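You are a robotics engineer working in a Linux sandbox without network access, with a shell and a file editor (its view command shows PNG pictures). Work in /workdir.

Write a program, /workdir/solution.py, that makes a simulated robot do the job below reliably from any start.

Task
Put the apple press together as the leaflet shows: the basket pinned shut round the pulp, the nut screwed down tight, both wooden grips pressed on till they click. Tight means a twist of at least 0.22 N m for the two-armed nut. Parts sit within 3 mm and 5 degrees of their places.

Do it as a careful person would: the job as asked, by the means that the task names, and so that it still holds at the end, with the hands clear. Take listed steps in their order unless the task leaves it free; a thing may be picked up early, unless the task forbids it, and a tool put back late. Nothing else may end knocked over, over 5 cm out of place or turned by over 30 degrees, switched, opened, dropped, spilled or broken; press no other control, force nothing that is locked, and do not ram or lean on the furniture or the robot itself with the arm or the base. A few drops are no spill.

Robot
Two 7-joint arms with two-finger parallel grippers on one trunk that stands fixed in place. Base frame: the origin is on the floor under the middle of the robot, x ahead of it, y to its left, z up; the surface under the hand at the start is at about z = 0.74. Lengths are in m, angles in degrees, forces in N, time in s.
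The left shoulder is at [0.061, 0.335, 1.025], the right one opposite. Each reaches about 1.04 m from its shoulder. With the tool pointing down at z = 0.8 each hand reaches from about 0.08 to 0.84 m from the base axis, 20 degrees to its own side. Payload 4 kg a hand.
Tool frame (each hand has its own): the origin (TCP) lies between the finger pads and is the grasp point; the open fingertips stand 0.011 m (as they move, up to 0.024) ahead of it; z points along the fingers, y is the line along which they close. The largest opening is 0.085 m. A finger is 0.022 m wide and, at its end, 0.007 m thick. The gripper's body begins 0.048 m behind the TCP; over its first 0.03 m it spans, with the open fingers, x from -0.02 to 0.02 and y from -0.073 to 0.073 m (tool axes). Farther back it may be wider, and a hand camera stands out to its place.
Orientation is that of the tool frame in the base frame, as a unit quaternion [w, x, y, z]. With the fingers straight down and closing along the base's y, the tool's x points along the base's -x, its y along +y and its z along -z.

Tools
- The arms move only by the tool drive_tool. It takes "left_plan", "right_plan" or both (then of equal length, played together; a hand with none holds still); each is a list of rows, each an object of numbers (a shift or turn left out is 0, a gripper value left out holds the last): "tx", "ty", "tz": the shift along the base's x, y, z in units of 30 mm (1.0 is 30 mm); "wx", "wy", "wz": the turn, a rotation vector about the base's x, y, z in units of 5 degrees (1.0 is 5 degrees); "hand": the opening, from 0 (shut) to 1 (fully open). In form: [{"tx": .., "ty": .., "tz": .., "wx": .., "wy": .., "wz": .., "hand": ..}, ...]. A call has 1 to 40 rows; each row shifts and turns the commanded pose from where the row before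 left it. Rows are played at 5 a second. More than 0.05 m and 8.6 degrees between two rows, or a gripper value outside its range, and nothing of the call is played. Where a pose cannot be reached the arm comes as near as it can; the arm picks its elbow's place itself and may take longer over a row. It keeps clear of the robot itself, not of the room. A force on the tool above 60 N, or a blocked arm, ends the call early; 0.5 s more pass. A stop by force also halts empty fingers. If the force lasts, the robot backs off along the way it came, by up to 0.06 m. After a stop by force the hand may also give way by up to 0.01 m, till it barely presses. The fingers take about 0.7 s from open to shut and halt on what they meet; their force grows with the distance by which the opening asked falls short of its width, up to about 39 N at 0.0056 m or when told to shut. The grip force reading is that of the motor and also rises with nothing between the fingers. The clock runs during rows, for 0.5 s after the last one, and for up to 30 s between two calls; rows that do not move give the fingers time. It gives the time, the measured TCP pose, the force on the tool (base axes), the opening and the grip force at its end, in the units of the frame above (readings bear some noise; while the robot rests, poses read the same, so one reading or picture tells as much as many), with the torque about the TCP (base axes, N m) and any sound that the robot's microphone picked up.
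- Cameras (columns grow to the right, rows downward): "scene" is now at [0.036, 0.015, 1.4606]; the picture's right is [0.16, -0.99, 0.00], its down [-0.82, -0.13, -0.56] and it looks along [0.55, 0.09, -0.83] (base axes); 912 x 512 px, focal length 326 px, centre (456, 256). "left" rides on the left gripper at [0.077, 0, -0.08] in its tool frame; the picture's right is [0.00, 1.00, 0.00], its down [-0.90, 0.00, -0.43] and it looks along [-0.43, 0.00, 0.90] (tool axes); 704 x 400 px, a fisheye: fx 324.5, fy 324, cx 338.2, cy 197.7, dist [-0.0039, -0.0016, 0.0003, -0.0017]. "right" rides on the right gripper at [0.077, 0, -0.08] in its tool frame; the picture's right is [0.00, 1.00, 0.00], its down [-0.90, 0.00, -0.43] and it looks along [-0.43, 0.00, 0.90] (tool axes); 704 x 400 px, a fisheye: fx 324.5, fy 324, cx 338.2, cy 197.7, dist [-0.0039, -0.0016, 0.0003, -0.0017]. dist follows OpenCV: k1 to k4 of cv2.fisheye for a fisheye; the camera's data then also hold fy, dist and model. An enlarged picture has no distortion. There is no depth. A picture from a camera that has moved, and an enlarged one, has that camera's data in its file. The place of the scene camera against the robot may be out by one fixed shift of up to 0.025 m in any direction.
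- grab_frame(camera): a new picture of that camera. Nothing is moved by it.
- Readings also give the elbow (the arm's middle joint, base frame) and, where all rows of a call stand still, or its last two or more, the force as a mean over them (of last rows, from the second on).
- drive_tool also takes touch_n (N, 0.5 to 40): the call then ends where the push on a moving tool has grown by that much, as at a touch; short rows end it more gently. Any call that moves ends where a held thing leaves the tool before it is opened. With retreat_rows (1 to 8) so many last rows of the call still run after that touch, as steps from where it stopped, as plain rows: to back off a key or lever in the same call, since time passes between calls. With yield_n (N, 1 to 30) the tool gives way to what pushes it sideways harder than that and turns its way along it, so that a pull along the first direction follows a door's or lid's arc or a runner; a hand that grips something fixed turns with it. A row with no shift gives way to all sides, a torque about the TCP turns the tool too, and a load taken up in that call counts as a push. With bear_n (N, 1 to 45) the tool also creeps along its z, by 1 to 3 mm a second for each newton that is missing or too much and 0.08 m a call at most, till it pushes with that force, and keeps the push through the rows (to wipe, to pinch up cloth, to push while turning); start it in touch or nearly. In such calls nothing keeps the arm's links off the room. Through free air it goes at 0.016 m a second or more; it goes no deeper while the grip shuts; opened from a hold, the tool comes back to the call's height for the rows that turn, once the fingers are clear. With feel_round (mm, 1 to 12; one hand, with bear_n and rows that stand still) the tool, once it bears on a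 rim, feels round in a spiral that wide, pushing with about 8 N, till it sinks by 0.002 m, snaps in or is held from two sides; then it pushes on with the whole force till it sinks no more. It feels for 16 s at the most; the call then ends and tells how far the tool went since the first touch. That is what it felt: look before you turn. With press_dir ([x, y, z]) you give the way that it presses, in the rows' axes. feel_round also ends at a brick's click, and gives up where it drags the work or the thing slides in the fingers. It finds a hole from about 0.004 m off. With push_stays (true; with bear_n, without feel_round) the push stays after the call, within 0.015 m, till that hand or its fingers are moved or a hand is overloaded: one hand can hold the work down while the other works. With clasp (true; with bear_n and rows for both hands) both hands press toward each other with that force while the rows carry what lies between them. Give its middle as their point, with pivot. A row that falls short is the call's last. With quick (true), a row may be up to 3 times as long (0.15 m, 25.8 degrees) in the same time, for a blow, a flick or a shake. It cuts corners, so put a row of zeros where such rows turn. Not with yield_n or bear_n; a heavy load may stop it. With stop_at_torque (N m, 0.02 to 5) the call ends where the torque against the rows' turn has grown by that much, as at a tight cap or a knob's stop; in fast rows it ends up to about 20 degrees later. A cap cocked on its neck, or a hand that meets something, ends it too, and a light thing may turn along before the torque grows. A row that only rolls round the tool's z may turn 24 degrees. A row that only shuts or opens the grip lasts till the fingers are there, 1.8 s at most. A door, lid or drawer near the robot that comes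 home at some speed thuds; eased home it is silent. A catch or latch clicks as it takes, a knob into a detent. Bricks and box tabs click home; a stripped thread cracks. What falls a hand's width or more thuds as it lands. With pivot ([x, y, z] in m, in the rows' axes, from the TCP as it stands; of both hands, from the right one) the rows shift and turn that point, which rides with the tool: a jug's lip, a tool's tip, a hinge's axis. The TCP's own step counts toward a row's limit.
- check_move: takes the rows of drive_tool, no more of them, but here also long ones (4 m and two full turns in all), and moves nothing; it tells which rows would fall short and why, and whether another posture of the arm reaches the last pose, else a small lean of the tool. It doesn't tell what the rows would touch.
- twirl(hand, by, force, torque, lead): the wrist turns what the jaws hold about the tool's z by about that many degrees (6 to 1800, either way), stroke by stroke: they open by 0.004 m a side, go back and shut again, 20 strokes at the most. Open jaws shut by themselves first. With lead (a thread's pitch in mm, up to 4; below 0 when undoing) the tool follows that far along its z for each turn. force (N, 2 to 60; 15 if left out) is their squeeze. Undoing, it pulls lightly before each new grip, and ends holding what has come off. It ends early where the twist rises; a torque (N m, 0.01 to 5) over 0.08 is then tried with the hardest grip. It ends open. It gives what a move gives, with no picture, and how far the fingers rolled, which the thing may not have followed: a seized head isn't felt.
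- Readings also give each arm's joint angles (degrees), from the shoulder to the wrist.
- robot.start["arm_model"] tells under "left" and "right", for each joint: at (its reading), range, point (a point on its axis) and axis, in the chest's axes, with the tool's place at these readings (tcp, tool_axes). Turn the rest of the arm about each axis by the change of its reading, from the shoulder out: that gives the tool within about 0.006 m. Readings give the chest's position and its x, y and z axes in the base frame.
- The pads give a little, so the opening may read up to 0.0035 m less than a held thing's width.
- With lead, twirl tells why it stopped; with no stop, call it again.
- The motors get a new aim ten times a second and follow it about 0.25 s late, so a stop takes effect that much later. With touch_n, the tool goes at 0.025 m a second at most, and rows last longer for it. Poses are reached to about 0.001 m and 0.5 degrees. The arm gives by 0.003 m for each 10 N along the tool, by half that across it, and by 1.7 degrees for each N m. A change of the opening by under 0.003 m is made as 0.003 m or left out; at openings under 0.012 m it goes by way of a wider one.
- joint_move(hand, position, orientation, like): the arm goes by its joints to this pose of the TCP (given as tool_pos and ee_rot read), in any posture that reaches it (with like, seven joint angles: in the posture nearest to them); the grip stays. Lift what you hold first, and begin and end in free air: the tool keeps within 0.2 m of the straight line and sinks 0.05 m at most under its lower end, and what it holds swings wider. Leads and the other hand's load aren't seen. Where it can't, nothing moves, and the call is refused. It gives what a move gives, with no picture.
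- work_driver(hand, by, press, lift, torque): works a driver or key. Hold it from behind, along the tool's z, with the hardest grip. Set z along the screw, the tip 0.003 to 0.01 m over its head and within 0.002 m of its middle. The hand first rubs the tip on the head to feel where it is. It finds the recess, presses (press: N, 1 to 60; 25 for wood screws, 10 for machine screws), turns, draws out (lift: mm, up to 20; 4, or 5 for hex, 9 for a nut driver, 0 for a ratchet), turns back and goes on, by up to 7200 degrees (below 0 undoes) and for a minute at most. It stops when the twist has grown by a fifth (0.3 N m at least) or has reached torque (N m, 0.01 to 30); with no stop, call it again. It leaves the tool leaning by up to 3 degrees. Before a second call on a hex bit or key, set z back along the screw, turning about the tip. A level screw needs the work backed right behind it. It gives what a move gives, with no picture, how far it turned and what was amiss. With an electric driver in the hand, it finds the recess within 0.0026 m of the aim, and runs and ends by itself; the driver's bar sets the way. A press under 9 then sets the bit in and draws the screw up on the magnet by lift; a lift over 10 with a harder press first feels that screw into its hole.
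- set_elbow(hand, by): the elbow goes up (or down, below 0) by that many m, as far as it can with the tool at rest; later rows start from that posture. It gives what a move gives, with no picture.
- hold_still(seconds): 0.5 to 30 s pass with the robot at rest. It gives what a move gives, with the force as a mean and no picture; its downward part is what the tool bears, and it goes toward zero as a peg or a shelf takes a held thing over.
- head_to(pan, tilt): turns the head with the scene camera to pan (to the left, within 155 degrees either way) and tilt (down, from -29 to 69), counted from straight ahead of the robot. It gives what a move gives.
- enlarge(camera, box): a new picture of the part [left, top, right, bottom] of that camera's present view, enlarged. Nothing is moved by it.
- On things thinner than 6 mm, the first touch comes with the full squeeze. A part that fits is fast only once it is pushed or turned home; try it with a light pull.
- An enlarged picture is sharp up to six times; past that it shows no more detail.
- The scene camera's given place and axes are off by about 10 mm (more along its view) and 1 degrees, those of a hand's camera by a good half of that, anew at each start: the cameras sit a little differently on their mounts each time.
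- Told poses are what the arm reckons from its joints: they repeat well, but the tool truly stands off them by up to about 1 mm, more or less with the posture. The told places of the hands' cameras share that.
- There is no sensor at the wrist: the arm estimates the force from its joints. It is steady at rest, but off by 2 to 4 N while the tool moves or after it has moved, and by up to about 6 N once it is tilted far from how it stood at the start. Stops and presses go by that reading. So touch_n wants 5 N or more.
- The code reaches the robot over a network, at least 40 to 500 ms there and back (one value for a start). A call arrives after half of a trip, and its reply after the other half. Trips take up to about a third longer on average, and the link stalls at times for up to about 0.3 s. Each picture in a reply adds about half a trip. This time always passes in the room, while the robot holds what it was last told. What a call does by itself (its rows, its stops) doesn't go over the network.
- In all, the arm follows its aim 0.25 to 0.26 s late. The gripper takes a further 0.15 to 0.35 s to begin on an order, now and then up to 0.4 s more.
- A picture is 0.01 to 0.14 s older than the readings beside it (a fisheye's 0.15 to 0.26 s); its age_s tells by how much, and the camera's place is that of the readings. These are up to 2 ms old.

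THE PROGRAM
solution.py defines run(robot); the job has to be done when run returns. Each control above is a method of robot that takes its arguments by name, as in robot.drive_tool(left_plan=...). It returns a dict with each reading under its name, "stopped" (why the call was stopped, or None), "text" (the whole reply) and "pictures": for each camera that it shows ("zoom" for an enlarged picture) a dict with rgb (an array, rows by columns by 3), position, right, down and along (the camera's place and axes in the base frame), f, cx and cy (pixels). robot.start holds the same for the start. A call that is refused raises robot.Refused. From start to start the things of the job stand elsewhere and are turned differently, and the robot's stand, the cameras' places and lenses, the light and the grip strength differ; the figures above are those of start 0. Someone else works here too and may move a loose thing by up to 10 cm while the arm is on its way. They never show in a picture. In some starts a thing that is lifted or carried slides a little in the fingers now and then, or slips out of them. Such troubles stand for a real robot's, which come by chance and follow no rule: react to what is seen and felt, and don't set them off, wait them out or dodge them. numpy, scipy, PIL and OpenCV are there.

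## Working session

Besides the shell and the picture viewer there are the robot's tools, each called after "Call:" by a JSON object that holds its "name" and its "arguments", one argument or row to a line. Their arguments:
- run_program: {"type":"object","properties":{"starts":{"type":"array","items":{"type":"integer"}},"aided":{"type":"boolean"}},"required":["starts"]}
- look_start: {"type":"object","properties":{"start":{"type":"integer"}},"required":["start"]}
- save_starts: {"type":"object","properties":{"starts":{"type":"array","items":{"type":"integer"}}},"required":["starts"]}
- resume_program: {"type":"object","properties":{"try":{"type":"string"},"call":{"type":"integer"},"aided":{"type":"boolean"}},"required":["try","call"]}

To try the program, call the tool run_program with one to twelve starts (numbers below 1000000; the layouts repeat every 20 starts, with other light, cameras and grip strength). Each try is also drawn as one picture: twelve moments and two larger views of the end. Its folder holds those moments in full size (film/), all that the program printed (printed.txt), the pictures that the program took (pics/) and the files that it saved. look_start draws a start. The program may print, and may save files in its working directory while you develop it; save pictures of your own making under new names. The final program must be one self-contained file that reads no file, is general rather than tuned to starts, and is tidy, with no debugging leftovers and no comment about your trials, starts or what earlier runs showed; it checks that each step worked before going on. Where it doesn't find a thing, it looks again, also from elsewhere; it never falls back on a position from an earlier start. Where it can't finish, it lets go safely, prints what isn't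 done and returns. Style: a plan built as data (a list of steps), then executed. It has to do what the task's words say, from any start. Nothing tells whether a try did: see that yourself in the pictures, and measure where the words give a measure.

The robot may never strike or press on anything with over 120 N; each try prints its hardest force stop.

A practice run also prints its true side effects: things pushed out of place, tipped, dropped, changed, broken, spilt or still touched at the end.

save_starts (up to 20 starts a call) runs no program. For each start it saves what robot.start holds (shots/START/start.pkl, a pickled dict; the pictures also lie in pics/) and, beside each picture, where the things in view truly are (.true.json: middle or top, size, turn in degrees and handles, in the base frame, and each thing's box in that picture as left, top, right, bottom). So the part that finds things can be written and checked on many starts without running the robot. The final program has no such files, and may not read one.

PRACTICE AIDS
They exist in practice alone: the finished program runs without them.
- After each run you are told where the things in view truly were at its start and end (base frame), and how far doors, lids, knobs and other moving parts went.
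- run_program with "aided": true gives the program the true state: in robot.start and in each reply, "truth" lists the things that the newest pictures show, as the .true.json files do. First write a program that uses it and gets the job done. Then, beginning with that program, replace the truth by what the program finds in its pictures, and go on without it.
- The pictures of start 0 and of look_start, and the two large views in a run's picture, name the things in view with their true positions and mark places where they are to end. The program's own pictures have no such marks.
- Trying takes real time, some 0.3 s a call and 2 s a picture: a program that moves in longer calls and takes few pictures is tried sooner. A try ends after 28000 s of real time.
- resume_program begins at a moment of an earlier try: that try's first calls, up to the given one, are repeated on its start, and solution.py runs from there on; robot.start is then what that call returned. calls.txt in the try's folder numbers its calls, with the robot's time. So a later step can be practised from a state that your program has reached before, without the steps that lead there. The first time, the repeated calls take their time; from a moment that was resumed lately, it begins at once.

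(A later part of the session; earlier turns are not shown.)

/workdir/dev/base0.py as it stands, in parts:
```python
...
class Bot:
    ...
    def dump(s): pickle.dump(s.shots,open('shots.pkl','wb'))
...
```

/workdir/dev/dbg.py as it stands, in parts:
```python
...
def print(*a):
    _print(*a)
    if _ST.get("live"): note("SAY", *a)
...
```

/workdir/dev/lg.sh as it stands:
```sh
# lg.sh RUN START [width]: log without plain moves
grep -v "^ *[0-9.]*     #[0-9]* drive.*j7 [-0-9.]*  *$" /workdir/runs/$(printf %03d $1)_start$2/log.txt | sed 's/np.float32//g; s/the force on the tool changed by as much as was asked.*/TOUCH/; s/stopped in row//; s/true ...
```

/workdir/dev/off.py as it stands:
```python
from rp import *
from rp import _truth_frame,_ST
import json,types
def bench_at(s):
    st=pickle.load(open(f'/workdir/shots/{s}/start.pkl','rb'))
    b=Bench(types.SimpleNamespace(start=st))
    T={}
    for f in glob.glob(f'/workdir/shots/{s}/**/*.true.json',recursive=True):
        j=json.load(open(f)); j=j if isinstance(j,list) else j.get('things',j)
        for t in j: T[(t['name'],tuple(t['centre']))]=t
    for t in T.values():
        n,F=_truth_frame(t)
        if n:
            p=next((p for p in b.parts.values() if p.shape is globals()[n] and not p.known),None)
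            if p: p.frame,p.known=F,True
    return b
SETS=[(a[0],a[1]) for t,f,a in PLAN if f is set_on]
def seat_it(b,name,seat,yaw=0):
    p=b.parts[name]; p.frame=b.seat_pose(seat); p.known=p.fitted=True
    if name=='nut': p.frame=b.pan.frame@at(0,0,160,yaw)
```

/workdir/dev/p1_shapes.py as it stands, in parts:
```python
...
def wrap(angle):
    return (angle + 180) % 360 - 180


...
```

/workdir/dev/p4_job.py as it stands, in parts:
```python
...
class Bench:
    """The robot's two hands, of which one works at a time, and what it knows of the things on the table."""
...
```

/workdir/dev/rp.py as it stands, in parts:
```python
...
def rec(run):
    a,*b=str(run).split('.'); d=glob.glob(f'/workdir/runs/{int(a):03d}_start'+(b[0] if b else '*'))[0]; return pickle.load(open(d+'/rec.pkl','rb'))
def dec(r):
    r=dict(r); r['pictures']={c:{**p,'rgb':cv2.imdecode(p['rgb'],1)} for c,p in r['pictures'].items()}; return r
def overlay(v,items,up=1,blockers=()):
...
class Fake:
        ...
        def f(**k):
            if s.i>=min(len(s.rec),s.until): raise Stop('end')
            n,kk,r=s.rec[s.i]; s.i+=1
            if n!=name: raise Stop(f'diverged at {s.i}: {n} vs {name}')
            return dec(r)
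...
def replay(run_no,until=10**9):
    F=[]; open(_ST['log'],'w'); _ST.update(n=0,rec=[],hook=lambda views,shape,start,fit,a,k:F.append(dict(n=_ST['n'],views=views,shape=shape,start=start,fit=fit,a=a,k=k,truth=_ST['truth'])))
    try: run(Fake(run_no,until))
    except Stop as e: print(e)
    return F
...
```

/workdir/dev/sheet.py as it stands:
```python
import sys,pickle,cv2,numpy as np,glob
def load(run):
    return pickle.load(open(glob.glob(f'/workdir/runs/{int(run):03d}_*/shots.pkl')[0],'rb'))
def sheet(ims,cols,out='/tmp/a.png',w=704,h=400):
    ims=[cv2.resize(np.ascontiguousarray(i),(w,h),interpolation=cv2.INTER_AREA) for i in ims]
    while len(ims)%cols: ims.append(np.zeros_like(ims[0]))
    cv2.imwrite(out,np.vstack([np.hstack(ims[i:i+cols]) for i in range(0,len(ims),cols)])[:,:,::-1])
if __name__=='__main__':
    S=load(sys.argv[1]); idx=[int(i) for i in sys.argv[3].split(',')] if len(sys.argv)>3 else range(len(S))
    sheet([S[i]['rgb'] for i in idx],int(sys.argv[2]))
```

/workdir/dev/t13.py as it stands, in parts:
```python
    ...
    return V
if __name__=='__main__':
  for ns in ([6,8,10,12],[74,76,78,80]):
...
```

Call:
{"name": "run_program", "arguments": {
  "starts": [14,15,16,17,18,19,1,2,3,4,5,7],
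  "aided": true
}}

```text
start 14: the program ran to its end; ended at 924 s after 410 calls; force stops 0; side effects: none; picture: runs/017_start14/film.png
truly, at the start (base frame, m): iron press pan middle [0.491, 0.072, 0.83], turned -95.0 degrees; basket half with black eyes middle [0.606, 0.346, 0.783], turned -72.0 degrees; basket half with red eyes middle [0.365, 0.347, 0.783], turned 90.0 degrees; pressing disc middle [0.57, -0.136, 0.756], turned -82.0 degrees; thick steel washer middle [0.464, -0.28, 0.744], turned -53.0 degrees; brass-headed pin middle [0.458, 0.375, 0.771], turned -71.0 degrees; dark spacer block middle [0.437, -0.077, 0.747], turned -98.0 degrees; brass-headed pin middle [0.475, 0.515, 0.771], turned -76.0 degrees; dark spacer block middle [0.447, -0.175, 0.747], turned -88.0 degrees; two-armed nut middle [0.333, -0.114, 0.76], turned -99.0 degrees; wooden grip middle [0.53, -0.228, 0.761], turned -110.0 degrees; wooden grip middle [0.636, -0.31, 0.761], turned -112.0 degrees; pin holder middle [0.458, 0.375, 0.758], turned -71.0 degrees
truly, at the end (base frame, m): iron press pan middle [0.491, 0.073, 0.83], turned -96.0 degrees; basket half with black eyes middle [0.532, 0.068, 0.813], turned -96.0 degrees; basket half with red eyes middle [0.476, 0.074, 0.813], turned 84.0 degrees; pressing disc middle [0.505, 0.072, 0.846], turned -19.0 degrees; thick steel washer middle [0.506, 0.072, 0.896], turned -33.0 degrees; brass-headed pin middle [0.496, -0.009, 0.838], turned -174.0 degrees; dark spacer block middle [0.504, 0.071, 0.884], turned -67.0 degrees; brass-headed pin middle [0.512, 0.15, 0.838], turned 162.0 degrees; dark spacer block middle [0.505, 0.072, 0.869], turned -77.0 degrees; two-armed nut middle [0.505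, 0.072, 0.92], turned -156.0 degrees; wooden grip middle [0.552, 0.093, 0.941], turned -1.0 degrees; wooden grip middle [0.457, 0.05, 0.941], turned -75.0 degrees; pin holder middle [0.475, 0.515, 0.758], turned -76.0 degrees; pin holder middle [0.458, 0.375, 0.758], turned -71.0 degrees
Setback: the disc slipped out of the fingers.
The press is put together.

start 15: the program ran to its end; ended at 1063 s after 393 calls; force stops 0; side effects: none; picture: runs/017_start15/film.png
truly, at the start (base frame, m): iron press pan middle [0.476, 0.099, 0.83], turned -117.0 degrees; basket half with black eyes middle [0.547, 0.337, 0.783], turned -81.0 degrees; basket half with red eyes middle [0.345, 0.354, 0.783], turned 89.0 degrees; pressing disc middle [0.604, -0.111, 0.756], turned -98.0 degrees; thick steel washer middle [0.371, -0.138, 0.744], turned -90.0 degrees; brass-headed pin middle [0.357, 0.516, 0.771], turned -73.0 degrees; dark spacer block middle [0.451, -0.081, 0.747], turned -83.0 degrees; brass-headed pin middle [0.448, 0.446, 0.771], turned -104.0 degrees; dark spacer block middle [0.476, -0.191, 0.747], turned -71.0 degrees; two-armed nut middle [0.294, -0.027, 0.76], turned -86.0 degrees; wooden grip middle [0.48, -0.269, 0.761], turned -121.0 degrees; wooden grip middle [0.632, -0.267, 0.761], turned -99.0 degrees
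truly, at the end (base frame, m): iron press pan middle [0.476, 0.099, 0.83], turned -117.0 degrees; basket half with black eyes middle [0.513, 0.081, 0.813], turned -117.0 degrees; basket half with red eyes middle [0.463, 0.106, 0.813], turned 63.0 degrees; pressing disc middle [0.489, 0.093, 0.846], turned -92.0 degrees; thick steel washer middle [0.489, 0.094, 0.896], turned -85.0 degrees; brass-headed pin middle [0.524, 0.165, 0.838], turned -50.0 degrees; dark spacer block middle [0.488, 0.093, 0.884], turned -65.0 degrees; brass-headed pin middle [0.452, 0.022, 0.838], turned 127.0 degrees; dark spacer block middle [0.488, 0.094, 0.869], turned -68.0 degrees; two-armed nut middle [0.488, 0.093, 0.92], turned -179.0 degrees; wooden grip middle [0.436, 0.092, 0.941], turned -79.0 degrees; wooden grip middle [0.54, 0.094, 0.941], turned -109.0 degrees; pin holder middle [0.357, 0.516, 0.758], turned -73.0 degrees; pin holder middle [0.448, 0.446, 0.758], turned -104.0 degrees
The press is put together.

start 16: the program ran to its end; ended at 915 s after 386 calls; force stops 0; side effects: none; picture: runs/017_start16/film.png
truly, at the start (base frame, m): iron press pan middle [0.507, 0.12, 0.83], turned -92.0 degrees; basket half with black eyes middle [0.538, 0.331, 0.783], turned -96.0 degrees; basket half with red eyes middle [0.395, 0.342, 0.783], turned 76.0 degrees; pressing disc middle [0.567, -0.126, 0.756], turned -88.0 degrees; thick steel washer middle [0.374, -0.199, 0.744], turned -98.0 degrees; brass-headed pin middle [0.459, 0.506, 0.771], turned -101.0 degrees; dark spacer block middle [0.415, -0.023, 0.747], turned -119.0 degrees; brass-headed pin middle [0.592, 0.52, 0.771], turned -128.0 degrees; dark spacer block middle [0.45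, -0.196, 0.747], turned -117.0 degrees; two-armed nut middle [0.302, -0.022, 0.76], turned -96.0 degrees; wooden grip middle [0.595, -0.23, 0.761], turned -114.0 degrees; wooden grip middle [0.584, -0.292, 0.761], turned -107.0 degrees; pin holder middle [0.459, 0.506, 0.758], turned -101.0 degrees; leaflet middle [0.768, 0.004, 0.873], turned -89.0 degrees; pin holder middle [0.592, 0.52, 0.758], turned -128.0 degrees
truly, at the end (base frame, m): iron press pan middle [0.507, 0.12, 0.83], turned -93.0 degrees; basket half with black eyes middle [0.548, 0.118, 0.813], turned -92.0 degrees; basket half with red eyes middle [0.492, 0.12, 0.813], turned 87.0 degrees; pressing disc middle [0.52, 0.119, 0.846], turned -44.0 degrees; thick steel washer middle [0.521, 0.12, 0.896], turned -86.0 degrees; brass-headed pin middle [0.524, 0.198, 0.838], turned 138.0 degrees; dark spacer block middle [0.521, 0.12, 0.884], turned -85.0 degrees; brass-headed pin middle [0.517, 0.039, 0.838], turned 115.0 degrees; dark spacer block middle [0.52, 0.12, 0.869], turned -91.0 degrees; two-armed nut middle [0.52, 0.12, 0.92], turned -63.0 degrees; wooden grip middle [0.497, 0.166, 0.941], turned -138.0 degrees; wooden grip middle [0.544, 0.073, 0.941], turned -11.0 degrees; pin holder middle [0.459, 0.505, 0.758], turned -101.0 degrees; pin holder middle [0.592, 0.519, 0.758], turned -128.0 degrees
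The press is put together.

start 17: the program ran to its end; ended at 829 s after 372 calls; force stops 0; side effects: none; picture: runs/017_start17/film.png
truly, at the start (base frame, m): iron press pan middle [0.499, 0.123, 0.83], turned -93.0 degrees; basket half with black eyes middle [0.513, 0.347, 0.783], turned -83.0 degrees; basket half with red eyes middle [0.397, 0.347, 0.783], turned 91.0 degrees; pressing disc middle [0.555, -0.107, 0.756], turned -94.0 degrees; thick steel washer middle [0.337, -0.234, 0.744], turned -107.0 degrees; brass-headed pin middle [0.42, 0.515, 0.771], turned -98.0 degrees; dark spacer block middle [0.421, -0.047, 0.747], turned -89.0 degrees; brass-headed pin middle [0.545, 0.512, 0.771], turned -67.0 degrees; dark spacer block middle [0.404, -0.176, 0.747], turned -93.0 degrees; two-armed nut middle [0.289, -0.016, 0.76], turned -88.0 degrees; wooden grip middle [0.526, -0.204, 0.761], turned -90.0 degrees; wooden grip middle [0.499, -0.279, 0.761], turned -124.0 degrees; leaflet middle [0.782, 0.195, 0.873], turned -105.0 degrees; pin holder middle [0.545, 0.512, 0.758], turned -67.0 degrees; pin holder middle [0.42, 0.515, 0.758], turned -98.0 degrees
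truly, at the end (base frame, m): iron press pan middle [0.499, 0.126, 0.83], turned -97.0 degrees; basket half with black eyes middle [0.54, 0.12, 0.813], turned -96.0 degrees; basket half with red eyes middle [0.485, 0.126, 0.813], turned 84.0 degrees; pressing disc middle [0.513, 0.125, 0.846], turned -170.0 degrees; thick steel washer middle [0.513, 0.125, 0.896], turned -70.0 degrees; brass-headed pin middle [0.504, 0.043, 0.838], turned 44.0 degrees; dark spacer block middle [0.513, 0.124, 0.869], turned -62.0 degrees; brass-headed pin middle [0.52, 0.203, 0.838], turned 176.0 degrees; dark spacer block middle [0.513, 0.123, 0.884], turned -54.0 degrees; two-armed nut middle [0.513, 0.124, 0.92], turned -52.0 degrees; wooden grip middle [0.493, -0.202, 0.751], turned 59.0 degrees; wooden grip middle [0.499, -0.279, 0.761], turned -124.0 degrees; pin holder middle [0.42, 0.515, 0.758], turned -98.0 degrees; pin holder middle [0.545, 0.512, 0.758], turned -67.0 degrees
Setback: the first pin slipped out of the fingers.
Setback: the first grip slipped out of the fingers.
Setback: the fingers can't get at the first grip.
Setback: the fingers can't get at the first grip.
Setback: the fingers can't get at the first grip.
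Setback: the fingers can't get at the first grip.
Setback: the fingers can't get at the first grip.
Not done: set the first grip on its stud; press the first grip home; set the second grip on its stud; press the second grip home.

start 18: the program ran to its end; ended at 939 s after 423 calls; force stops 0; side effects: none; picture: runs/017_start18/film.png
truly, at the start (base frame, m): iron press pan middle [0.486, 0.102, 0.83], turned -69.0 degrees; basket half with black eyes middle [0.531, 0.351, 0.783], turned -91.0 degrees; basket half with red eyes middle [0.412, 0.336, 0.783], turned 90.0 degrees; pressing disc middle [0.573, -0.121, 0.756], turned -92.0 degrees; thick steel washer middle [0.503, -0.227, 0.744], turned -98.0 degrees; brass-headed pin middle [0.351, 0.511, 0.771], turned -93.0 degrees; dark spacer block middle [0.451, -0.066, 0.747], turned -83.0 degrees; brass-headed pin middle [0.671, 0.398, 0.771], turned -74.0 degrees; dark spacer block middle [0.402, -0.169, 0.747], turned -99.0 degrees; two-armed nut middle [0.318, -0.115, 0.76], turned -95.0 degrees; wooden grip middle [0.647, -0.242, 0.761], turned -64.0 degrees; wooden grip middle [0.42, -0.247, 0.761], turned -78.0 degrees; pin holder middle [0.671, 0.398, 0.758], turned -74.0 degrees; leaflet middle [0.786, 0.065, 0.873], turned -79.0 degrees; pin holder middle [0.351, 0.511, 0.758], turned -93.0 degrees
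truly, at the end (base frame, m): iron press pan middle [0.485, 0.104, 0.83], turned -74.0 degrees; basket half with black eyes middle [0.525, 0.114, 0.813], turned -74.0 degrees; basket half with red eyes middle [0.471, 0.099, 0.813], turned 106.0 degrees; pressing disc middle [0.498, 0.108, 0.846], turned -46.0 degrees; thick steel washer middle [0.499, 0.107, 0.896], turned -104.0 degrees; brass-headed pin middle [0.475, 0.183, 0.838], turned 153.0 degrees; dark spacer block middle [0.499, 0.107, 0.884], turned -92.0 degrees; brass-headed pin middle [0.52, 0.03, 0.838], turned -165.0 degrees; dark spacer block middle [0.499, 0.107, 0.869], turned -111.0 degrees; two-armed nut middle [0.498, 0.107, 0.92], turned -151.0 degrees; wooden grip middle [0.452, 0.082, 0.941], turned -30.0 degrees; wooden grip middle [0.544, 0.133, 0.941], turned -126.0 degrees; pin holder middle [0.351, 0.511, 0.758], turned -93.0 degrees
Setback: the washer slipped out of the fingers.
The press is put together.

start 19: the program ran to its end; ended at 955 s after 417 calls; force stops 0; side effects: none; picture: runs/017_start19/film.png
truly, at the start (base frame, m): iron press pan middle [0.475, 0.084, 0.83], turned -85.0 degrees; basket half with black eyes middle [0.518, 0.328, 0.783], turned -101.0 degrees; basket half with red eyes middle [0.393, 0.345, 0.783], turned 83.0 degrees; pressing disc middle [0.555, -0.097, 0.756], turned -96.0 degrees; thick steel washer middle [0.414, -0.27, 0.744], turned -105.0 degrees; brass-headed pin middle [0.448, 0.492, 0.771], turned -95.0 degrees; dark spacer block middle [0.375, -0.095, 0.747], turned -105.0 degrees; brass-headed pin middle [0.646, 0.476, 0.771], turned -106.0 degrees; dark spacer block middle [0.41, -0.175, 0.747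], turned -69.0 degrees; two-armed nut middle [0.304, -0.116, 0.76], turned -87.0 degrees; wooden grip middle [0.655, -0.217, 0.761], turned -62.0 degrees; wooden grip middle [0.543, -0.207, 0.761], turned -64.0 degrees; leaflet middle [0.764, 0.217, 0.873], turned -91.0 degrees
truly, at the end (base frame, m): iron press pan middle [0.475, 0.084, 0.83], turned -85.0 degrees; basket half with black eyes middle [0.517, 0.086, 0.813], turned -85.0 degrees; basket half with red eyes middle [0.461, 0.081, 0.813], turned 95.0 degrees; pressing disc middle [0.488, 0.084, 0.846], turned -175.0 degrees; thick steel washer middle [0.489, 0.085, 0.896], turned -69.0 degrees; brass-headed pin middle [0.496, 0.004, 0.838], turned 151.0 degrees; dark spacer block middle [0.489, 0.085, 0.884], turned -97.0 degrees; brass-headed pin middle [0.482, 0.163, 0.838], turned 156.0 degrees; dark spacer block middle [0.489, 0.085, 0.869], turned -66.0 degrees; two-armed nut middle [0.488, 0.085, 0.92], turned -157.0 degrees; wooden grip middle [0.44, 0.065, 0.941], turned -21.0 degrees; wooden grip middle [0.536, 0.105, 0.941], turned 21.0 degrees; pin holder middle [0.448, 0.492, 0.758], turned -95.0 degrees
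The press is put together.

start 1: the program ran to its end; ended at 941 s after 456 calls; force stops 0; side effects: none; picture: runs/017_start1/film.png
truly, at the start (base frame, m): iron press pan middle [0.433, 0.087, 0.83], turned -92.0 degrees; basket half with black eyes middle [0.586, 0.322, 0.783], turned -106.0 degrees; basket half with red eyes middle [0.359, 0.367, 0.783], turned 106.0 degrees; pressing disc middle [0.591, -0.087, 0.756], turned -90.0 degrees; thick steel washer middle [0.411, -0.263, 0.744], turned -121.0 degrees; brass-headed pin middle [0.47, 0.403, 0.771], turned -105.0 degrees; dark spacer block middle [0.454, -0.056, 0.747], turned -81.0 degrees; brass-headed pin middle [0.445, 0.514, 0.771], turned -105.0 degrees; dark spacer block middle [0.396, -0.136, 0.747], turned -78.0 degrees; two-armed nut middle [0.314, -0.128, 0.76], turned -82.0 degrees; wooden grip middle [0.649, -0.19, 0.761], turned -107.0 degrees; wooden grip middle [0.476, -0.255, 0.761], turned -65.0 degrees; pin holder middle [0.47, 0.403, 0.758], turned -105.0 degrees
truly, at the end (base frame, m): iron press pan middle [0.433, 0.087, 0.83], turned -92.0 degrees; basket half with black eyes middle [0.474, 0.087, 0.813], turned -92.0 degrees; basket half with red eyes middle [0.418, 0.089, 0.813], turned 88.0 degrees; pressing disc middle [0.447, 0.087, 0.846], turned -147.0 degrees; thick steel washer middle [0.447, 0.087, 0.896], turned -80.0 degrees; brass-headed pin middle [0.443, 0.009, 0.838], turned 148.0 degrees; dark spacer block middle [0.446, 0.087, 0.869], turned 13.0 degrees; brass-headed pin middle [0.449, 0.167, 0.838], turned 136.0 degrees; dark spacer block middle [0.446, 0.087, 0.884], turned -62.0 degrees; two-armed nut middle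 [0.446, 0.087, 0.92], turned -150.0 degrees; wooden grip middle [0.402, 0.061, 0.941], turned -75.0 degrees; wooden grip middle [0.491, 0.113, 0.941], turned -93.0 degrees; pin holder middle [0.445, 0.514, 0.758], turned -105.0 degrees; pin holder middle [0.47, 0.404, 0.758], turned -105.0 degrees
The press is put together.

start 2: the program ran to its end; ended at 1013 s after 390 calls; force stops 0; side effects: none; picture: runs/017_start2/film.png
truly, at the start (base frame, m): iron press pan middle [0.419, 0.096, 0.83], turned -65.0 degrees; basket half with black eyes middle [0.553, 0.342, 0.783], turned -84.0 degrees; basket half with red eyes middle [0.44, 0.334, 0.783], turned 87.0 degrees; pressing disc middle [0.547, -0.102, 0.756], turned -87.0 degrees; thick steel washer middle [0.396, -0.259, 0.744], turned -102.0 degrees; brass-headed pin middle [0.455, 0.513, 0.771], turned -96.0 degrees; dark spacer block middle [0.45, -0.07, 0.747], turned -90.0 degrees; brass-headed pin middle [0.676, 0.402, 0.771], turned -99.0 degrees; dark spacer block middle [0.449, -0.168, 0.747], turned -97.0 degrees; two-armed nut middle [0.369, -0.123, 0.76], turned -110.0 degrees; wooden grip middle [0.622, -0.225, 0.761], turned -78.0 degrees; wooden grip middle [0.667, -0.278, 0.761], turned -53.0 degrees; leaflet middle [0.739, 0.125, 0.873], turned -91.0 degrees
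truly, at the end (base frame, m): iron press pan middle [0.419, 0.096, 0.83], turned -65.0 degrees; basket half with black eyes middle [0.458, 0.113, 0.813], turned -65.0 degrees; basket half with red eyes middle [0.406, 0.09, 0.813], turned 115.0 degrees; pressing disc middle [0.432, 0.102, 0.846], turned -163.0 degrees; thick steel washer middle [0.432, 0.103, 0.896], turned -73.0 degrees; brass-headed pin middle [0.398, 0.174, 0.838], turned 172.0 degrees; dark spacer block middle [0.431, 0.102, 0.884], turned -61.0 degrees; brass-headed pin middle [0.465, 0.029, 0.838], turned -158.0 degrees; dark spacer block middle [0.432, 0.102, 0.869], turned -71.0 degrees; two-armed nut middle [0.432, 0.102, 0.92], turned -155.0 degrees; wooden grip middle [0.384, 0.08, 0.941], turned -29.0 degrees; wooden grip middle [0.479, 0.124, 0.941], turned -67.0 degrees; pin holder middle [0.455, 0.513, 0.758], turned -96.0 degrees
The press is put together.

start 3: the program ran to its end; ended at 1003 s after 397 calls; force stops 0; side effects: none; picture: runs/017_start3/film.png
truly, at the start (base frame, m): iron press pan middle [0.537, 0.101, 0.83], turned -106.0 degrees; basket half with black eyes middle [0.517, 0.34, 0.783], turned -91.0 degrees; basket half with red eyes middle [0.352, 0.274, 0.783], turned 87.0 degrees; pressing disc middle [0.62, -0.103, 0.756], turned -109.0 degrees; thick steel washer middle [0.47, -0.239, 0.744], turned -57.0 degrees; brass-headed pin middle [0.412, 0.478, 0.771], turned -53.0 degrees; dark spacer block middle [0.489, -0.062, 0.747], turned -72.0 degrees; brass-headed pin middle [0.627, 0.366, 0.771], turned -85.0 degrees; dark spacer block middle [0.405, -0.107, 0.747], turned -68.0 degrees; two-armed nut middle [0.329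, -0.134, 0.76], turned -93.0 degrees; wooden grip middle [0.54, -0.207, 0.761], turned -107.0 degrees; wooden grip middle [0.492, -0.167, 0.761], turned -54.0 degrees; pin holder middle [0.627, 0.366, 0.758], turned -85.0 degrees; leaflet middle [0.837, 0.069, 0.873], turned -94.0 degrees; pin holder middle [0.412, 0.478, 0.758], turned -53.0 degrees
truly, at the end (base frame, m): iron press pan middle [0.538, 0.101, 0.83], turned -108.0 degrees; basket half with black eyes middle [0.577, 0.088, 0.813], turned -107.0 degrees; basket half with red eyes middle [0.523, 0.105, 0.813], turned 72.0 degrees; pressing disc middle [0.55, 0.097, 0.846], turned -168.0 degrees; thick steel washer middle [0.551, 0.096, 0.896], turned -43.0 degrees; brass-headed pin middle [0.525, 0.02, 0.838], turned 178.0 degrees; dark spacer block middle [0.55, 0.097, 0.869], turned -39.0 degrees; brass-headed pin middle [0.573, 0.173, 0.838], turned -179.0 degrees; dark spacer block middle [0.551, 0.097, 0.884], turned -67.0 degrees; two-armed nut middle [0.55, 0.097, 0.92], turned -64.0 degrees; wooden grip middle [0.573, 0.05, 0.941], turned -148.0 degrees; wooden grip middle [0.528, 0.144, 0.941], turned 31.0 degrees; pin holder middle [0.412, 0.478, 0.758], turned -53.0 degrees
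The press is put together.

start 4: the program ran to its end; ended at 268 s after 151 calls; force stops 0; side effects: none; picture: runs/017_start4/film.png
truly, at the start (base frame, m): iron press pan middle [0.517, 0.098, 0.83], turned -109.0 degrees; basket half with black eyes middle [0.656, 0.327, 0.783], turned -76.0 degrees; basket half with red eyes middle [0.475, 0.347, 0.783], turned 98.0 degrees; pressing disc middle [0.599, -0.111, 0.756], turned -85.0 degrees; thick steel washer middle [0.44, -0.236, 0.744], turned -82.0 degrees; brass-headed pin middle [0.351, 0.441, 0.771], turned -117.0 degrees; dark spacer block middle [0.334, -0.027, 0.747], turned -86.0 degrees; brass-headed pin middle [0.502, 0.508, 0.771], turned -120.0 degrees; dark spacer block middle [0.456, -0.163, 0.747], turned -67.0 degrees; two-armed nut middle [0.369, -0.157, 0.76], turned -109.0 degrees; wooden grip middle [0.533, -0.237, 0.761], turned -101.0 degrees; wooden grip middle [0.537, -0.308, 0.761], turned -97.0 degrees; pin holder middle [0.351, 0.441, 0.758], turned -117.0 degrees
truly, at the end (base frame, m): iron press pan middle [0.517, 0.098, 0.83], turned -109.0 degrees; basket half with black eyes middle [0.556, 0.083, 0.813], turned -110.0 degrees; basket half with red eyes middle [0.503, 0.102, 0.813], turned 71.0 degrees; pressing disc middle [0.599, -0.111, 0.756], turned -85.0 degrees; thick steel washer middle [0.44, -0.236, 0.744], turned -82.0 degrees; brass-headed pin middle [0.503, 0.017, 0.838], turned 116.0 degrees; dark spacer block middle [0.334, -0.027, 0.747], turned -86.0 degrees; brass-headed pin middle [0.64, 0.16, 0.747], turned -121.0 degrees; dark spacer block middle [0.456, -0.163, 0.747], turned -67.0 degrees; two-armed nut middle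 [0.369, -0.157, 0.76], turned -109.0 degrees; wooden grip middle [0.533, -0.237, 0.761], turned -101.0 degrees; wooden grip middle [0.537, -0.308, 0.761], turned -97.0 degrees; pin holder middle [0.351, 0.441, 0.758], turned -117.0 degrees; pin holder middle [0.503, 0.507, 0.758], turned -120.0 degrees
Setback: the second pin slipped out of the fingers.
Setback: the fingers can't get at the second pin.
Setback: the fingers can't get at the second pin.
Setback: the fingers can't get at the second pin.
Setback: the fingers can't get at the second pin.
Setback: the fingers can't get at the second pin.
Not done: pin the other side of the basket; lay the disc on the pulp; put on the first spacer; put on the second spacer; put on the washer; set the nut on the thread; screw the nut down tight; set the first grip on its stud; press the first grip home; set the second grip on its stud; press the second grip home.

start 5: the program ran to its end; ended at 934 s after 397 calls; force stops 0; side effects: none; picture: runs/017_start5/film.png
truly, at the start (base frame, m): iron press pan middle [0.508, 0.085, 0.83], turned -86.0 degrees; basket half with black eyes middle [0.58, 0.302, 0.783], turned -101.0 degrees; basket half with red eyes middle [0.381, 0.332, 0.783], turned 61.0 degrees; pressing disc middle [0.543, -0.143, 0.756], turned -90.0 degrees; thick steel washer middle [0.425, -0.266, 0.744], turned -86.0 degrees; brass-headed pin middle [0.369, 0.473, 0.771], turned -77.0 degrees; dark spacer block middle [0.442, -0.062, 0.747], turned -101.0 degrees; brass-headed pin middle [0.553, 0.504, 0.771], turned -109.0 degrees; dark spacer block middle [0.398, -0.149, 0.747], turned -76.0 degrees; two-armed nut middle [0.302, -0.066, 0.76], turned -99.0 degrees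; wooden grip middle [0.667, -0.198, 0.761], turned -85.0 degrees; wooden grip middle [0.476, -0.243, 0.761], turned -122.0 degrees
truly, at the end (base frame, m): iron press pan middle [0.508, 0.085, 0.83], turned -87.0 degrees; basket half with black eyes middle [0.55, 0.087, 0.813], turned -86.0 degrees; basket half with red eyes middle [0.493, 0.084, 0.813], turned 93.0 degrees; pressing disc middle [0.522, 0.085, 0.846], turned -148.0 degrees; thick steel washer middle [0.521, 0.087, 0.896], turned -69.0 degrees; brass-headed pin middle [0.517, 0.164, 0.838], turned 170.0 degrees; dark spacer block middle [0.521, 0.086, 0.869], turned -76.0 degrees; brass-headed pin middle [0.526, 0.005, 0.838], turned 144.0 degrees; dark spacer block middle [0.521, 0.086, 0.884], turned -88.0 degrees; two-armed nut middle [0.521, 0.086, 0.92], turned -56.0 degrees; wooden grip middle [0.551, 0.043, 0.941], turned -12.0 degrees; wooden grip middle [0.492, 0.129, 0.941], turned -151.0 degrees; pin holder middle [0.369, 0.473, 0.758], turned -77.0 degrees; pin holder middle [0.553, 0.504, 0.758], turned -109.0 degrees
The press is put together.

start 7: the program ran to its end; ended at 958 s after 423 calls; force stops 0; side effects: none; picture: runs/017_start7/film.png
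truly, at the start (base frame, m): iron press pan middle [0.505, 0.102, 0.83], turned -98.0 degrees; basket half with black eyes middle [0.589, 0.314, 0.783], turned -96.0 degrees; basket half with red eyes middle [0.377, 0.33, 0.783], turned 108.0 degrees; pressing disc middle [0.608, -0.125, 0.756], turned -102.0 degrees; thick steel washer middle [0.408, -0.234, 0.744], turned -82.0 degrees; brass-headed pin middle [0.398, 0.482, 0.771], turned -104.0 degrees; dark spacer block middle [0.474, -0.043, 0.747], turned -91.0 degrees; brass-headed pin middle [0.568, 0.529, 0.771], turned -74.0 degrees; dark spacer block middle [0.459, -0.152, 0.747], turned -86.0 degrees; two-armed nut middle [0.341, -0.096, 0.76], turned -87.0 degrees; wooden grip middle [0.485, -0.283, 0.761], turned -79.0 degrees; wooden grip middle [0.627, -0.272, 0.761], turned -128.0 degrees; leaflet middle [0.773, 0.173, 0.873], turned -84.0 degrees
truly, at the end (base frame, m): iron press pan middle [0.505, 0.102, 0.83], turned -98.0 degrees; basket half with black eyes middle [0.547, 0.098, 0.813], turned -98.0 degrees; basket half with red eyes middle [0.491, 0.106, 0.813], turned 82.0 degrees; pressing disc middle [0.518, 0.101, 0.846], turned -164.0 degrees; thick steel washer middle [0.519, 0.101, 0.896], turned -103.0 degrees; brass-headed pin middle [0.529, 0.181, 0.838], turned -21.0 degrees; dark spacer block middle [0.519, 0.101, 0.884], turned -8.0 degrees; brass-headed pin middle [0.508, 0.023, 0.838], turned 159.0 degrees; dark spacer block middle [0.519, 0.101, 0.869], turned -78.0 degrees; two-armed nut middle [0.519, 0.101, 0.92], turned -126.0 degrees; wooden grip middle [0.489, 0.058, 0.941], turned -59.0 degrees; wooden grip middle [0.549, 0.143, 0.941], turned -38.0 degrees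; pin holder middle [0.398, 0.482, 0.758], turned -104.0 degrees; pin holder middle [0.568, 0.529, 0.758], turned -74.0 degrees
Setback: the second pin slipped out of the fingers.
Setback: the washer slipped out of the fingers.
The press is put together.
```

```bash
cd /workdir/dev; cat > t14.py <<'E'
from rp import *
for run in sys.argv[1:]:
    st,R=rec(run); print(run); tot=0; last=None; out=[]
    for i,(name,k,r) in enumerate(R):
        if 'stop_at_torque' in k:
            s='left' if 'left_plan' in k else 'right'
            def ang(j):
                for n,kk,rr in R[j::-1]:
                    T={t['name']:t for t in rr.get('truth') or []}
                    if 'two-armed nut' in T and 'iron press pan' in T: return T['two-armed nut']['yaw'],T['iron press pan']['yaw']
            a,b=ang(i-1),ang(i+3)
            d=-wrap((b[0]-b[1])-(a[0]-a[1])+90)+90; tot+=d
            if r['stopped']: out.append('%s:%.0f(+%.0f) pan%+.0f M%.2f w%.1f'%(s[0],tot,d,b[1]-a[1],r[s+'_moment'][2]-R[i-1][2][s+'_moment'][2],r[s+'_grip_width']*1000))
    print('   ',' | '.join(out))
E
python t14.py 17.14 17.15 17.16 17.17 17.18 17.19 17.1 17.2 17.3 17.5 17.7 | cut -c1-330
```

```text
17.14
    r:106(+30) pan+0 M0.25 w42.2 | r:2191(+139) pan-1 M0.62 w35.8 | r:2191(+0) pan+0 M0.35 w42.2
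17.15
    l:1774(+27) pan+0 M0.17 w41.9 | l:2183(+76) pan+0 M0.03 w41.9 | l:2192(+9) pan+0 M0.59 w37.6
17.16
    l:2185(+153) pan+0 M0.56 w36.5 | l:2190(+5) pan-1 M0.60 w38.8
17.17
    l:2190(+139) pan-3 M0.08 w40.0 | l:2190(+0) pan-1 M0.57 w41.3
17.18
    l:2190(+56) pan-1 M0.05 w38.0 | l:2192(+2) pan-4 M0.59 w40.9
17.19
    r:2129(+79) pan+0 M0.23 w42.0 | r:2185(+26) pan+0 M-0.04 w42.0 | r:2187(+2) pan+0 M0.06 w42.0
17.1
    r:255(+179) pan+0 M0.25 w42.0 | r:387(+101) pan+0 M0.25 w42.0 | r:717(+113) pan+0 M0.29 w42.0 | r:1881(+6) pan+0 M0.24 w42.0 | r:2181(+123) pan+0 M0.05 w42.0 | r:2188(+7) pan+0 M-0.25 w42.0
17.2
    r:2188(+141) pan+0 M-0.01 w50.5 | r:2190(+2) pan+0 M0.38 w42.2
17.3
    l:2189(+150) pan-1 M0.49 w39.1 | l:2190(+1) pan-1 M0.36 w41.5
17.5
    l:1033(+66) pan+0 M0.20 w41.6 | l:2185(+139) pan+0 M0.13 w41.9 | l:2189(+4) pan-1 M-0.29 w41.9
17.7
    l:2184(+32) pan+0 M-0.20 w42.0 | l:2188(+4) pan+0 M-0.01 w42.0
```

```bash
cd /workdir/dev; sh lg.sh 17 4 190 | grep -A45 "slipped" | head -70; sh lg.sh 17 17 190 | grep -B6 -A30 "grip slipped" | head -60
```

```text
 231.1 SAY Setback: the second pin slipped out of the fingers.
 231.1 STEP set_on ('second pin',) 1
 234.3       TRUTH brass-headed pin [640. 160. 747.] tilt 90 yaw -121.0 foot 0.737
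 235.9   fit #123 PAN q 0.81 [529.1  92.2 740. ] yaw 160.8 tilt 0.0 d [-1.3  0.2  0. ] | E [-0.3 -1.5  0. ] yaw -0.2 tt 0
 235.9   fit #123 PIN q 0.36 [555.6 168.  810.7] yaw 84.7 tilt 1.8 d [ 0.8  0.1 -0.3] | E [-84.4   8.   73.7] yaw -154.3 tt 90
 235.9   fit #123 PIN q 0.34 [554.8 167.9 811. ] yaw 110.8 tilt 0.9 d [-0.1 -0.1  0. ] | E [-85.2   7.9  74. ] yaw -128.2 tt 90
 235.9   fit #123 PIN q 0.24 [555.1 169.4 819. ] yaw 83.9 tilt 0.7 d [ 0.3  1.5 -0. ] | E [-84.9   9.4  82. ] yaw -155.1 tt 90
 235.9   fit #123 PIN q 0.23 [554.5 169.4 819. ] yaw 127.9 tilt 0.6 d [-0.4  1.4  0. ] | E [-85.5   9.4  82. ] yaw -111.1 tt 90
 235.9   fit #123 PIN q 0.23 [554.  167.6 826.7] yaw 83.2 tilt 1.0 d [-0.9 -0.3 -0.3] | E [-86.    7.6  89.7] yaw -155.8 tt 90
 235.9   fit #123 PIN q 0.20 [554.3 167.3 826.8] yaw -5.8 tilt 0.5 d [-0.6 -0.6 -0.2] | E [-85.7   7.3  89.8] yaw 115.2 tt 90
 235.9   > sits second pin False [  8.91 -20.6   55.88] tilt 0.1 cpu 0.8
 239.2   fit #126 PIN q 0.00 [350.2 440.6 743.8] yaw 63.3 tilt 0.0 d [0. 0. 0.] | E [-289.8  280.6    6.8] yaw -175.7 tt 90
 239.2   > accept second pin False q 0.00 score 0.04 share 0.00 tilt 0 cpu 0.0
 239.2   fit #127 PIN q 0.25 [499.4 513.9 743.8] yaw 64.0 tilt 0.0 d [-2.7  6.5  0. ] | E [-140.6  353.9    6.8] yaw -175.0 tt 90
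 239.2   > accept second pin False q 0.25 score 0.14 share 0.72 tilt 0 cpu 0.0
 239.2   fit #128 PIN q 0.54 [589.8 189.1 744.3] yaw -29.5 tilt 85.0 d [-1.7  1.6 -3.2] | E [-50.2  29.1   7.3] yaw 91.5 tt 90
 239.2   fit #128 PIN q 0.54 [589.7 188.9 744.9] yaw -30.7 tilt 86.0 d [ 0.6  1.4 -2.6] | E [-50.3  28.9   7.9] yaw 90.3 tt 90
 239.2   > accept second pin False q 0.54 score 0.84 share 1.00 tilt 85 cpu 0.0
 239.2   fit #129 PIN q 0.85 [662.9 144.7 745.6] yaw 102.3 tilt 89.2 d [-1.5  0.5 -1.9] | E [ 22.9 -15.3   8.6] yaw -136.7 tt 90
 239.2   fit #129 PIN q 0.86 [662.9 144.7 745.6] yaw 103.7 tilt 89.2 d [-0.2  0.5 -1.9] | E [ 22.9 -15.3   8.6] yaw -135.3 tt 90
 239.2   > accept second pin True q 0.86 score 0.88 share 1.00 tilt 89 cpu 0.0
 239.2   > plan second pin None cpu 0.0
 239.2   > plan second pin None cpu 0.1
 239.2 SAY Setback: the fingers can't get at the second pin.
 239.2 STEP set_on ('second pin',) 2
 245.2   fit #132 PIN q 0.19 [351.  435.8 743.8] yaw 66.9 tilt 0.0 d [ 0.8 -4.7 -0. ] | E [-289.   275.8    6.8] yaw -172.1 tt 90
 245.2   > accept second pin False q 0.19 score 0.11 share 0.71 tilt 0 cpu 0.0
 245.2   fit #133 PIN q 0.10 [497.7 510.3 743.8] yaw 58.5 tilt 0.0 d [-4.5  2.9  0. ] | E [-142.3  350.3    6.8] yaw 179.5 tt 90
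 245.2   > accept second pin False q 0.10 score 0.09 share 0.24 tilt 0 cpu 0.0
 245.2   fit #134 PIN q 0.94 [662.8 144.9 747.3] yaw -100.2 tilt 90.5 d [-0.3 -0.3 -0.2] | E [ 22.8 -15.1  10.3] yaw 20.8 tt 90
 245.2   fit #134 PIN q 0.94 [662.8 144.9 747.3] yaw -97.0 tilt 90.5 d [ 0.9 -0.3 -0.2] | E [ 22.8 -15.1  10.3] yaw 24.0 tt 90
 245.2   > accept second pin True q 0.94 score 0.79 share 1.00 tilt 90 cpu 0.0
 245.2   > plan second pin None cpu 0.0
 245.2   > plan second pin None cpu 0.1
 245.2 SAY Setback: the fingers can't get at the second pin.
 245.2 STEP set_on ('second pin',) 3
 250.3   fit #137 PIN q 0.14 [352.8 439.8 743.8] yaw 65.5 tilt 0.0 d [ 2.6 -0.8 -0. ] | E [-287.2  279.8    6.8] yaw -173.5 tt 90
 250.3   > accept second pin False q 0.14 score 0.11 share 0.72 tilt 0 cpu 0.0
 250.3   fit #138 PIN q 0.10 [498.7 510.3 743.8] yaw 61.4 tilt 0.0 d [-3.5  2.8  0. ] | E [-141.3  350.3    6.8] yaw -177.6 tt 90
 250.3   > accept second pin False q 0.10 score 0.09 share 0.26 tilt 0 cpu 0.0
 250.3   fit #139 PIN q 0.95 [662.3 144.5 747. ] yaw -5.7 tilt 90.3 d [-0.8 -1.  -0.5] | E [ 22.3 -15.5  10. ] yaw 115.3 tt 90
 250.3   fit #139 PIN q 0.95 [662.3 144.5 747.1] yaw -21.2 tilt 90.2 d [-0.8  0.3 -0.4] | E [ 22.3 -15.5  10.1] yaw 99.8 tt 90
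 250.3   > accept second pin True q 0.95 score 0.79 share 1.00 tilt 90 cpu 0.0
 250.3   > plan second pin None cpu 0.0
 250.3   > plan second pin None cpu 0.1
 250.3 SAY Setback: the fingers can't get at the second pin.
 792.5   > accept first grip True q 0.96 score 1.00 share 1.00 tilt 0 cpu 0.0
 797.3     #352 drive r [ 521.6 -200.2  777.2] yaw 135.7 lean 25.1 F [-1.3, -0.2, 1.2] w 0.044 j7 -81.1 {'touch_n': 6} 
 799.0   fit #354 GRIP q 0.88 [ 526.8 -204.5  737.8] yaw 0.8 tilt 0.3 d [-0.4 -0.2 -1.8] | E [ 0.8  0.5 -2.2] yaw 90.8 tt 0
 799.0   > see_load True [-5.37  4.36 39.59] cpu 0.2
 803.0       TRUTH wooden grip [ 493. -202.  751.] tilt 86 yaw 59.0 foot 0.735
 803.0     #356 drive r [ 513.1 -126.   799.3] yaw 155.6 lean 19.7 F [-1.0, -0.3, 1.1] w 0.0 j7 -67.3  [' 6 (right hand): the held thing left the tool; the commanded pose is now the measured
 803.0 SAY Setback: the first grip slipped out of the fingers.
 803.0 STEP set_on ('first grip',) 1
 806.6   fit #359 GRIP q 0.89 [ 512.6 -213.4  752.4] yaw -35.0 tilt 94.6 d [ 0.1 -0.7  0.4] | E [ 19.6 -11.4  17.4] yaw -94.0 tt 86
 806.6   fit #359 GRIP q 0.50 [ 487.1 -194.9  740. ] yaw 2.9 tilt 0.0 d [ 1.8 -1.7 -0. ] | E [-5.9  7.1  5. ] yaw -56.1 tt 86
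 806.6   fit #359 GRIP q 0.88 [ 512.6 -213.4  752.3] yaw -38.8 tilt 94.6 d [-1.4 -0.7  0.3] | E [ 19.6 -11.4  17.3] yaw -97.8 tt 86
 806.6   fit #359 GRIP q 0.61 [ 486.1 -193.5  781.8] yaw -179.9 tilt 172.9 d [ 0.8  1.2 -0.2] | E [-6.9  8.5 46.8] yaw 121.1 tt 86
 806.6   > accept first grip True q 0.89 score 0.94 share 1.00 tilt 95 cpu 0.0
 806.6   > plan first grip None cpu 0.1
 806.6   > plan first grip None cpu 0.1
 806.6 SAY Setback: the fingers can't get at the first grip.
 806.6 STEP set_on ('first grip',) 2
 811.0   fit #362 GRIP q 0.90 [ 512.1 -213.6  751. ] yaw -44.0 tilt 92.2 d [-0.6 -0.3 -1. ] | E [ 19.1 -11.6  16. ] yaw -103.0 tt 86
 811.0   fit #362 GRIP q 0.40 [ 502.8 -207.2  740. ] yaw 0.9 tilt 0.0 d [0.8 0.  0. ] | E [ 9.8 -5.2  5. ] yaw -58.1 tt 86
 811.0   fit #362 GRIP q 0.90 [ 512.1 -213.6  751. ] yaw -44.3 tilt 92.2 d [-2.1 -0.3 -1. ] | E [ 19.1 -11.6  16. ] yaw -103.3 tt 86
 811.0   fit #362 GRIP q 0.58 [ 485.4 -197.   782.3] yaw 176.0 tilt 179.4 d [ 1.3 -0.3  0.3] | E [-7.6  5.  47.3] yaw 117.0 tt 86
 811.0   > accept first grip True q 0.90 score 0.98 share 1.00 tilt 92 cpu 0.0
 811.0   > plan first grip None cpu 0.1
 811.0   > plan first grip None cpu 0.1
 811.0 SAY Setback: the fingers can't get at the first grip.
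 811.0 STEP set_on ('first grip',) 3
 815.2   fit #365 GRIP q 0.91 [ 512.2 -213.6  752.4] yaw -37.5 tilt 94.5 d [-0.3 -0.7  0.4] | E [ 19.2 -11.6  17.4] yaw -96.5 tt 86
 815.2   fit #365 GRIP q 0.47 [ 503.4 -207.6  740. ] yaw -2.2 tilt 0.0 d [0.  0.8 0. ] | E [10.4 -5.6  5. ] yaw -61.2 tt 86
 815.2   fit #365 GRIP q 0.91 [ 512.2 -213.6  752.4] yaw -37.5 tilt 94.5 d [-0.3 -0.7  0.4] | E [ 19.2 -11.6  17.4] yaw -96.5 tt 86
 815.2   fit #365 GRIP q 0.44 [ 503.  -207.5  781.9] yaw -176.0 tilt 178.0 d [-0.3  0.9 -0.1] | E [10.  -5.5 46.9] yaw 125.0 tt 86
 815.2   > accept first grip True q 0.91 score 0.95 share 1.00 tilt 95 cpu 0.0
 815.2   > plan first grip None cpu 0.2
 815.2   > plan first grip None cpu 0.2
 815.2 SAY Setback: the fingers can't get at the first grip.
 815.2 STEP set_on ('first grip',) 4
 819.8   fit #368 GRIP q 0.90 [ 512.  -213.5  751.1] yaw -41.7 tilt 92.2 d [-0.6 -0.4 -0.9] | E [ 19.  -11.5  16.1] yaw -100.7 tt 86
 819.8   fit #368 GRIP q 0.47 [ 503.7 -207.8  740. ] yaw -0.2 tilt 0.0 d [0.3 0.8 0. ] | E [10.7 -5.8  5. ] yaw -59.2 tt 86
```

```bash
cd /workdir/dev; cat t11.py; cat > st.py <<'E'
from rp import *
import rp
def state_at(run_no,n):
    "replays a run up to call n and gives the bench"
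    keep={}; B=Bench.__init__
    def init(s,r): B(s,r); keep['b']=s
    Bench.__init__=init
    try: F=replay(run_no,n)
    finally: Bench.__init__=B
    b=keep['b']
    for h in b.hands.values(): h.robot=None; h.readings.pop('pictures',None)
    return b
def save(run_no,n):
    b=state_at(run_no,n)
    pickle.dump({k:(p.frame,p.known,p.fitted) for k,p in b.parts.items()},open(f'/tmp/st_{run_no}_{n}.pkl','wb'))
def load(run_no,n):
    import types
    st,R=rec(run_no); b=Bench(types.SimpleNamespace(start=st))
    for k,(f,kn,fi) in pickle.load(open(f'/tmp/st_{run_no}_{n}.pkl','rb')).items():
        p=b.parts[k]; p.frame,p.known,p.fitted=f,kn,fi
    return b
if __name__=='__main__': save(sys.argv[1],int(sys.argv[2]))
E
(python st.py 17.4 134 & python st.py 17.17 362; wait) | tail -3; tail -3 /tmp/replay.txt
```

```text
from off import *
import sys
rng=np.random.default_rng(0)
for target in sys.argv[1:]:
  for fi in range(len(KINDS[target].falls)):
    out=[]
    for s in range(0,20,1):
        b=bench_at(s)
        for name,seat in SETS:
            if name==target: break
            seat_it(b,name,seat,s*37)
        p=b.parts[name]; room=Room(b.scenery(p))
        while True:
            k=rng.random(); xy=p.middle[:2]*k+b.pan.frame[:2,3]*(1-k)+rng.normal(0,.04,2)
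            F=pose((*xy,0),rng.uniform(0,360)*Z)@p.kind.falls[fi][0]
            if room.gaps(carry(F,p.shape.cloud),.02).min()>.003 and apart(pose((*xy,0)),b.pan.frame)>.1: break
        p.frame=F; t0=time.time(); r=''
        for _ in range(3):
            c=b.plan(p,p.kind.grasps,b.seat_goals(p,seat))
            if c: r+='D%s%.0f'%(c[0].side[0],180-tilt(c[1].tool)); break
            G=b.table_goals(p); c=b.plan(p,[*p.kind.grasps,*p.kind.aids],G)
            if not c: r+='NONE'; break
            h,g=c; room=Room(b.scenery(p)); p.frame=min(G,key=lambda x:x[1]+b.cost(h,room,x[0],g,LEAVING))[0]; r+='a%.0f>%.0f,'%(180-tilt(g.tool),tilt(p.frame))
        out.append('%s(r%.0f %.0fs)'%(r,apart(pose((*xy,0)),b.pan.frame)*1000,time.time()-t0))
    print(target,fi,' '.join(out))
Setback: the fingers can't get at the first grip.
Setback: the fingers can't get at the first grip.
end
 811.0 SAY Setback: the fingers can't get at the first grip.
 811.0 STEP set_on ('first grip',) 3
 811.0 SAY end
```

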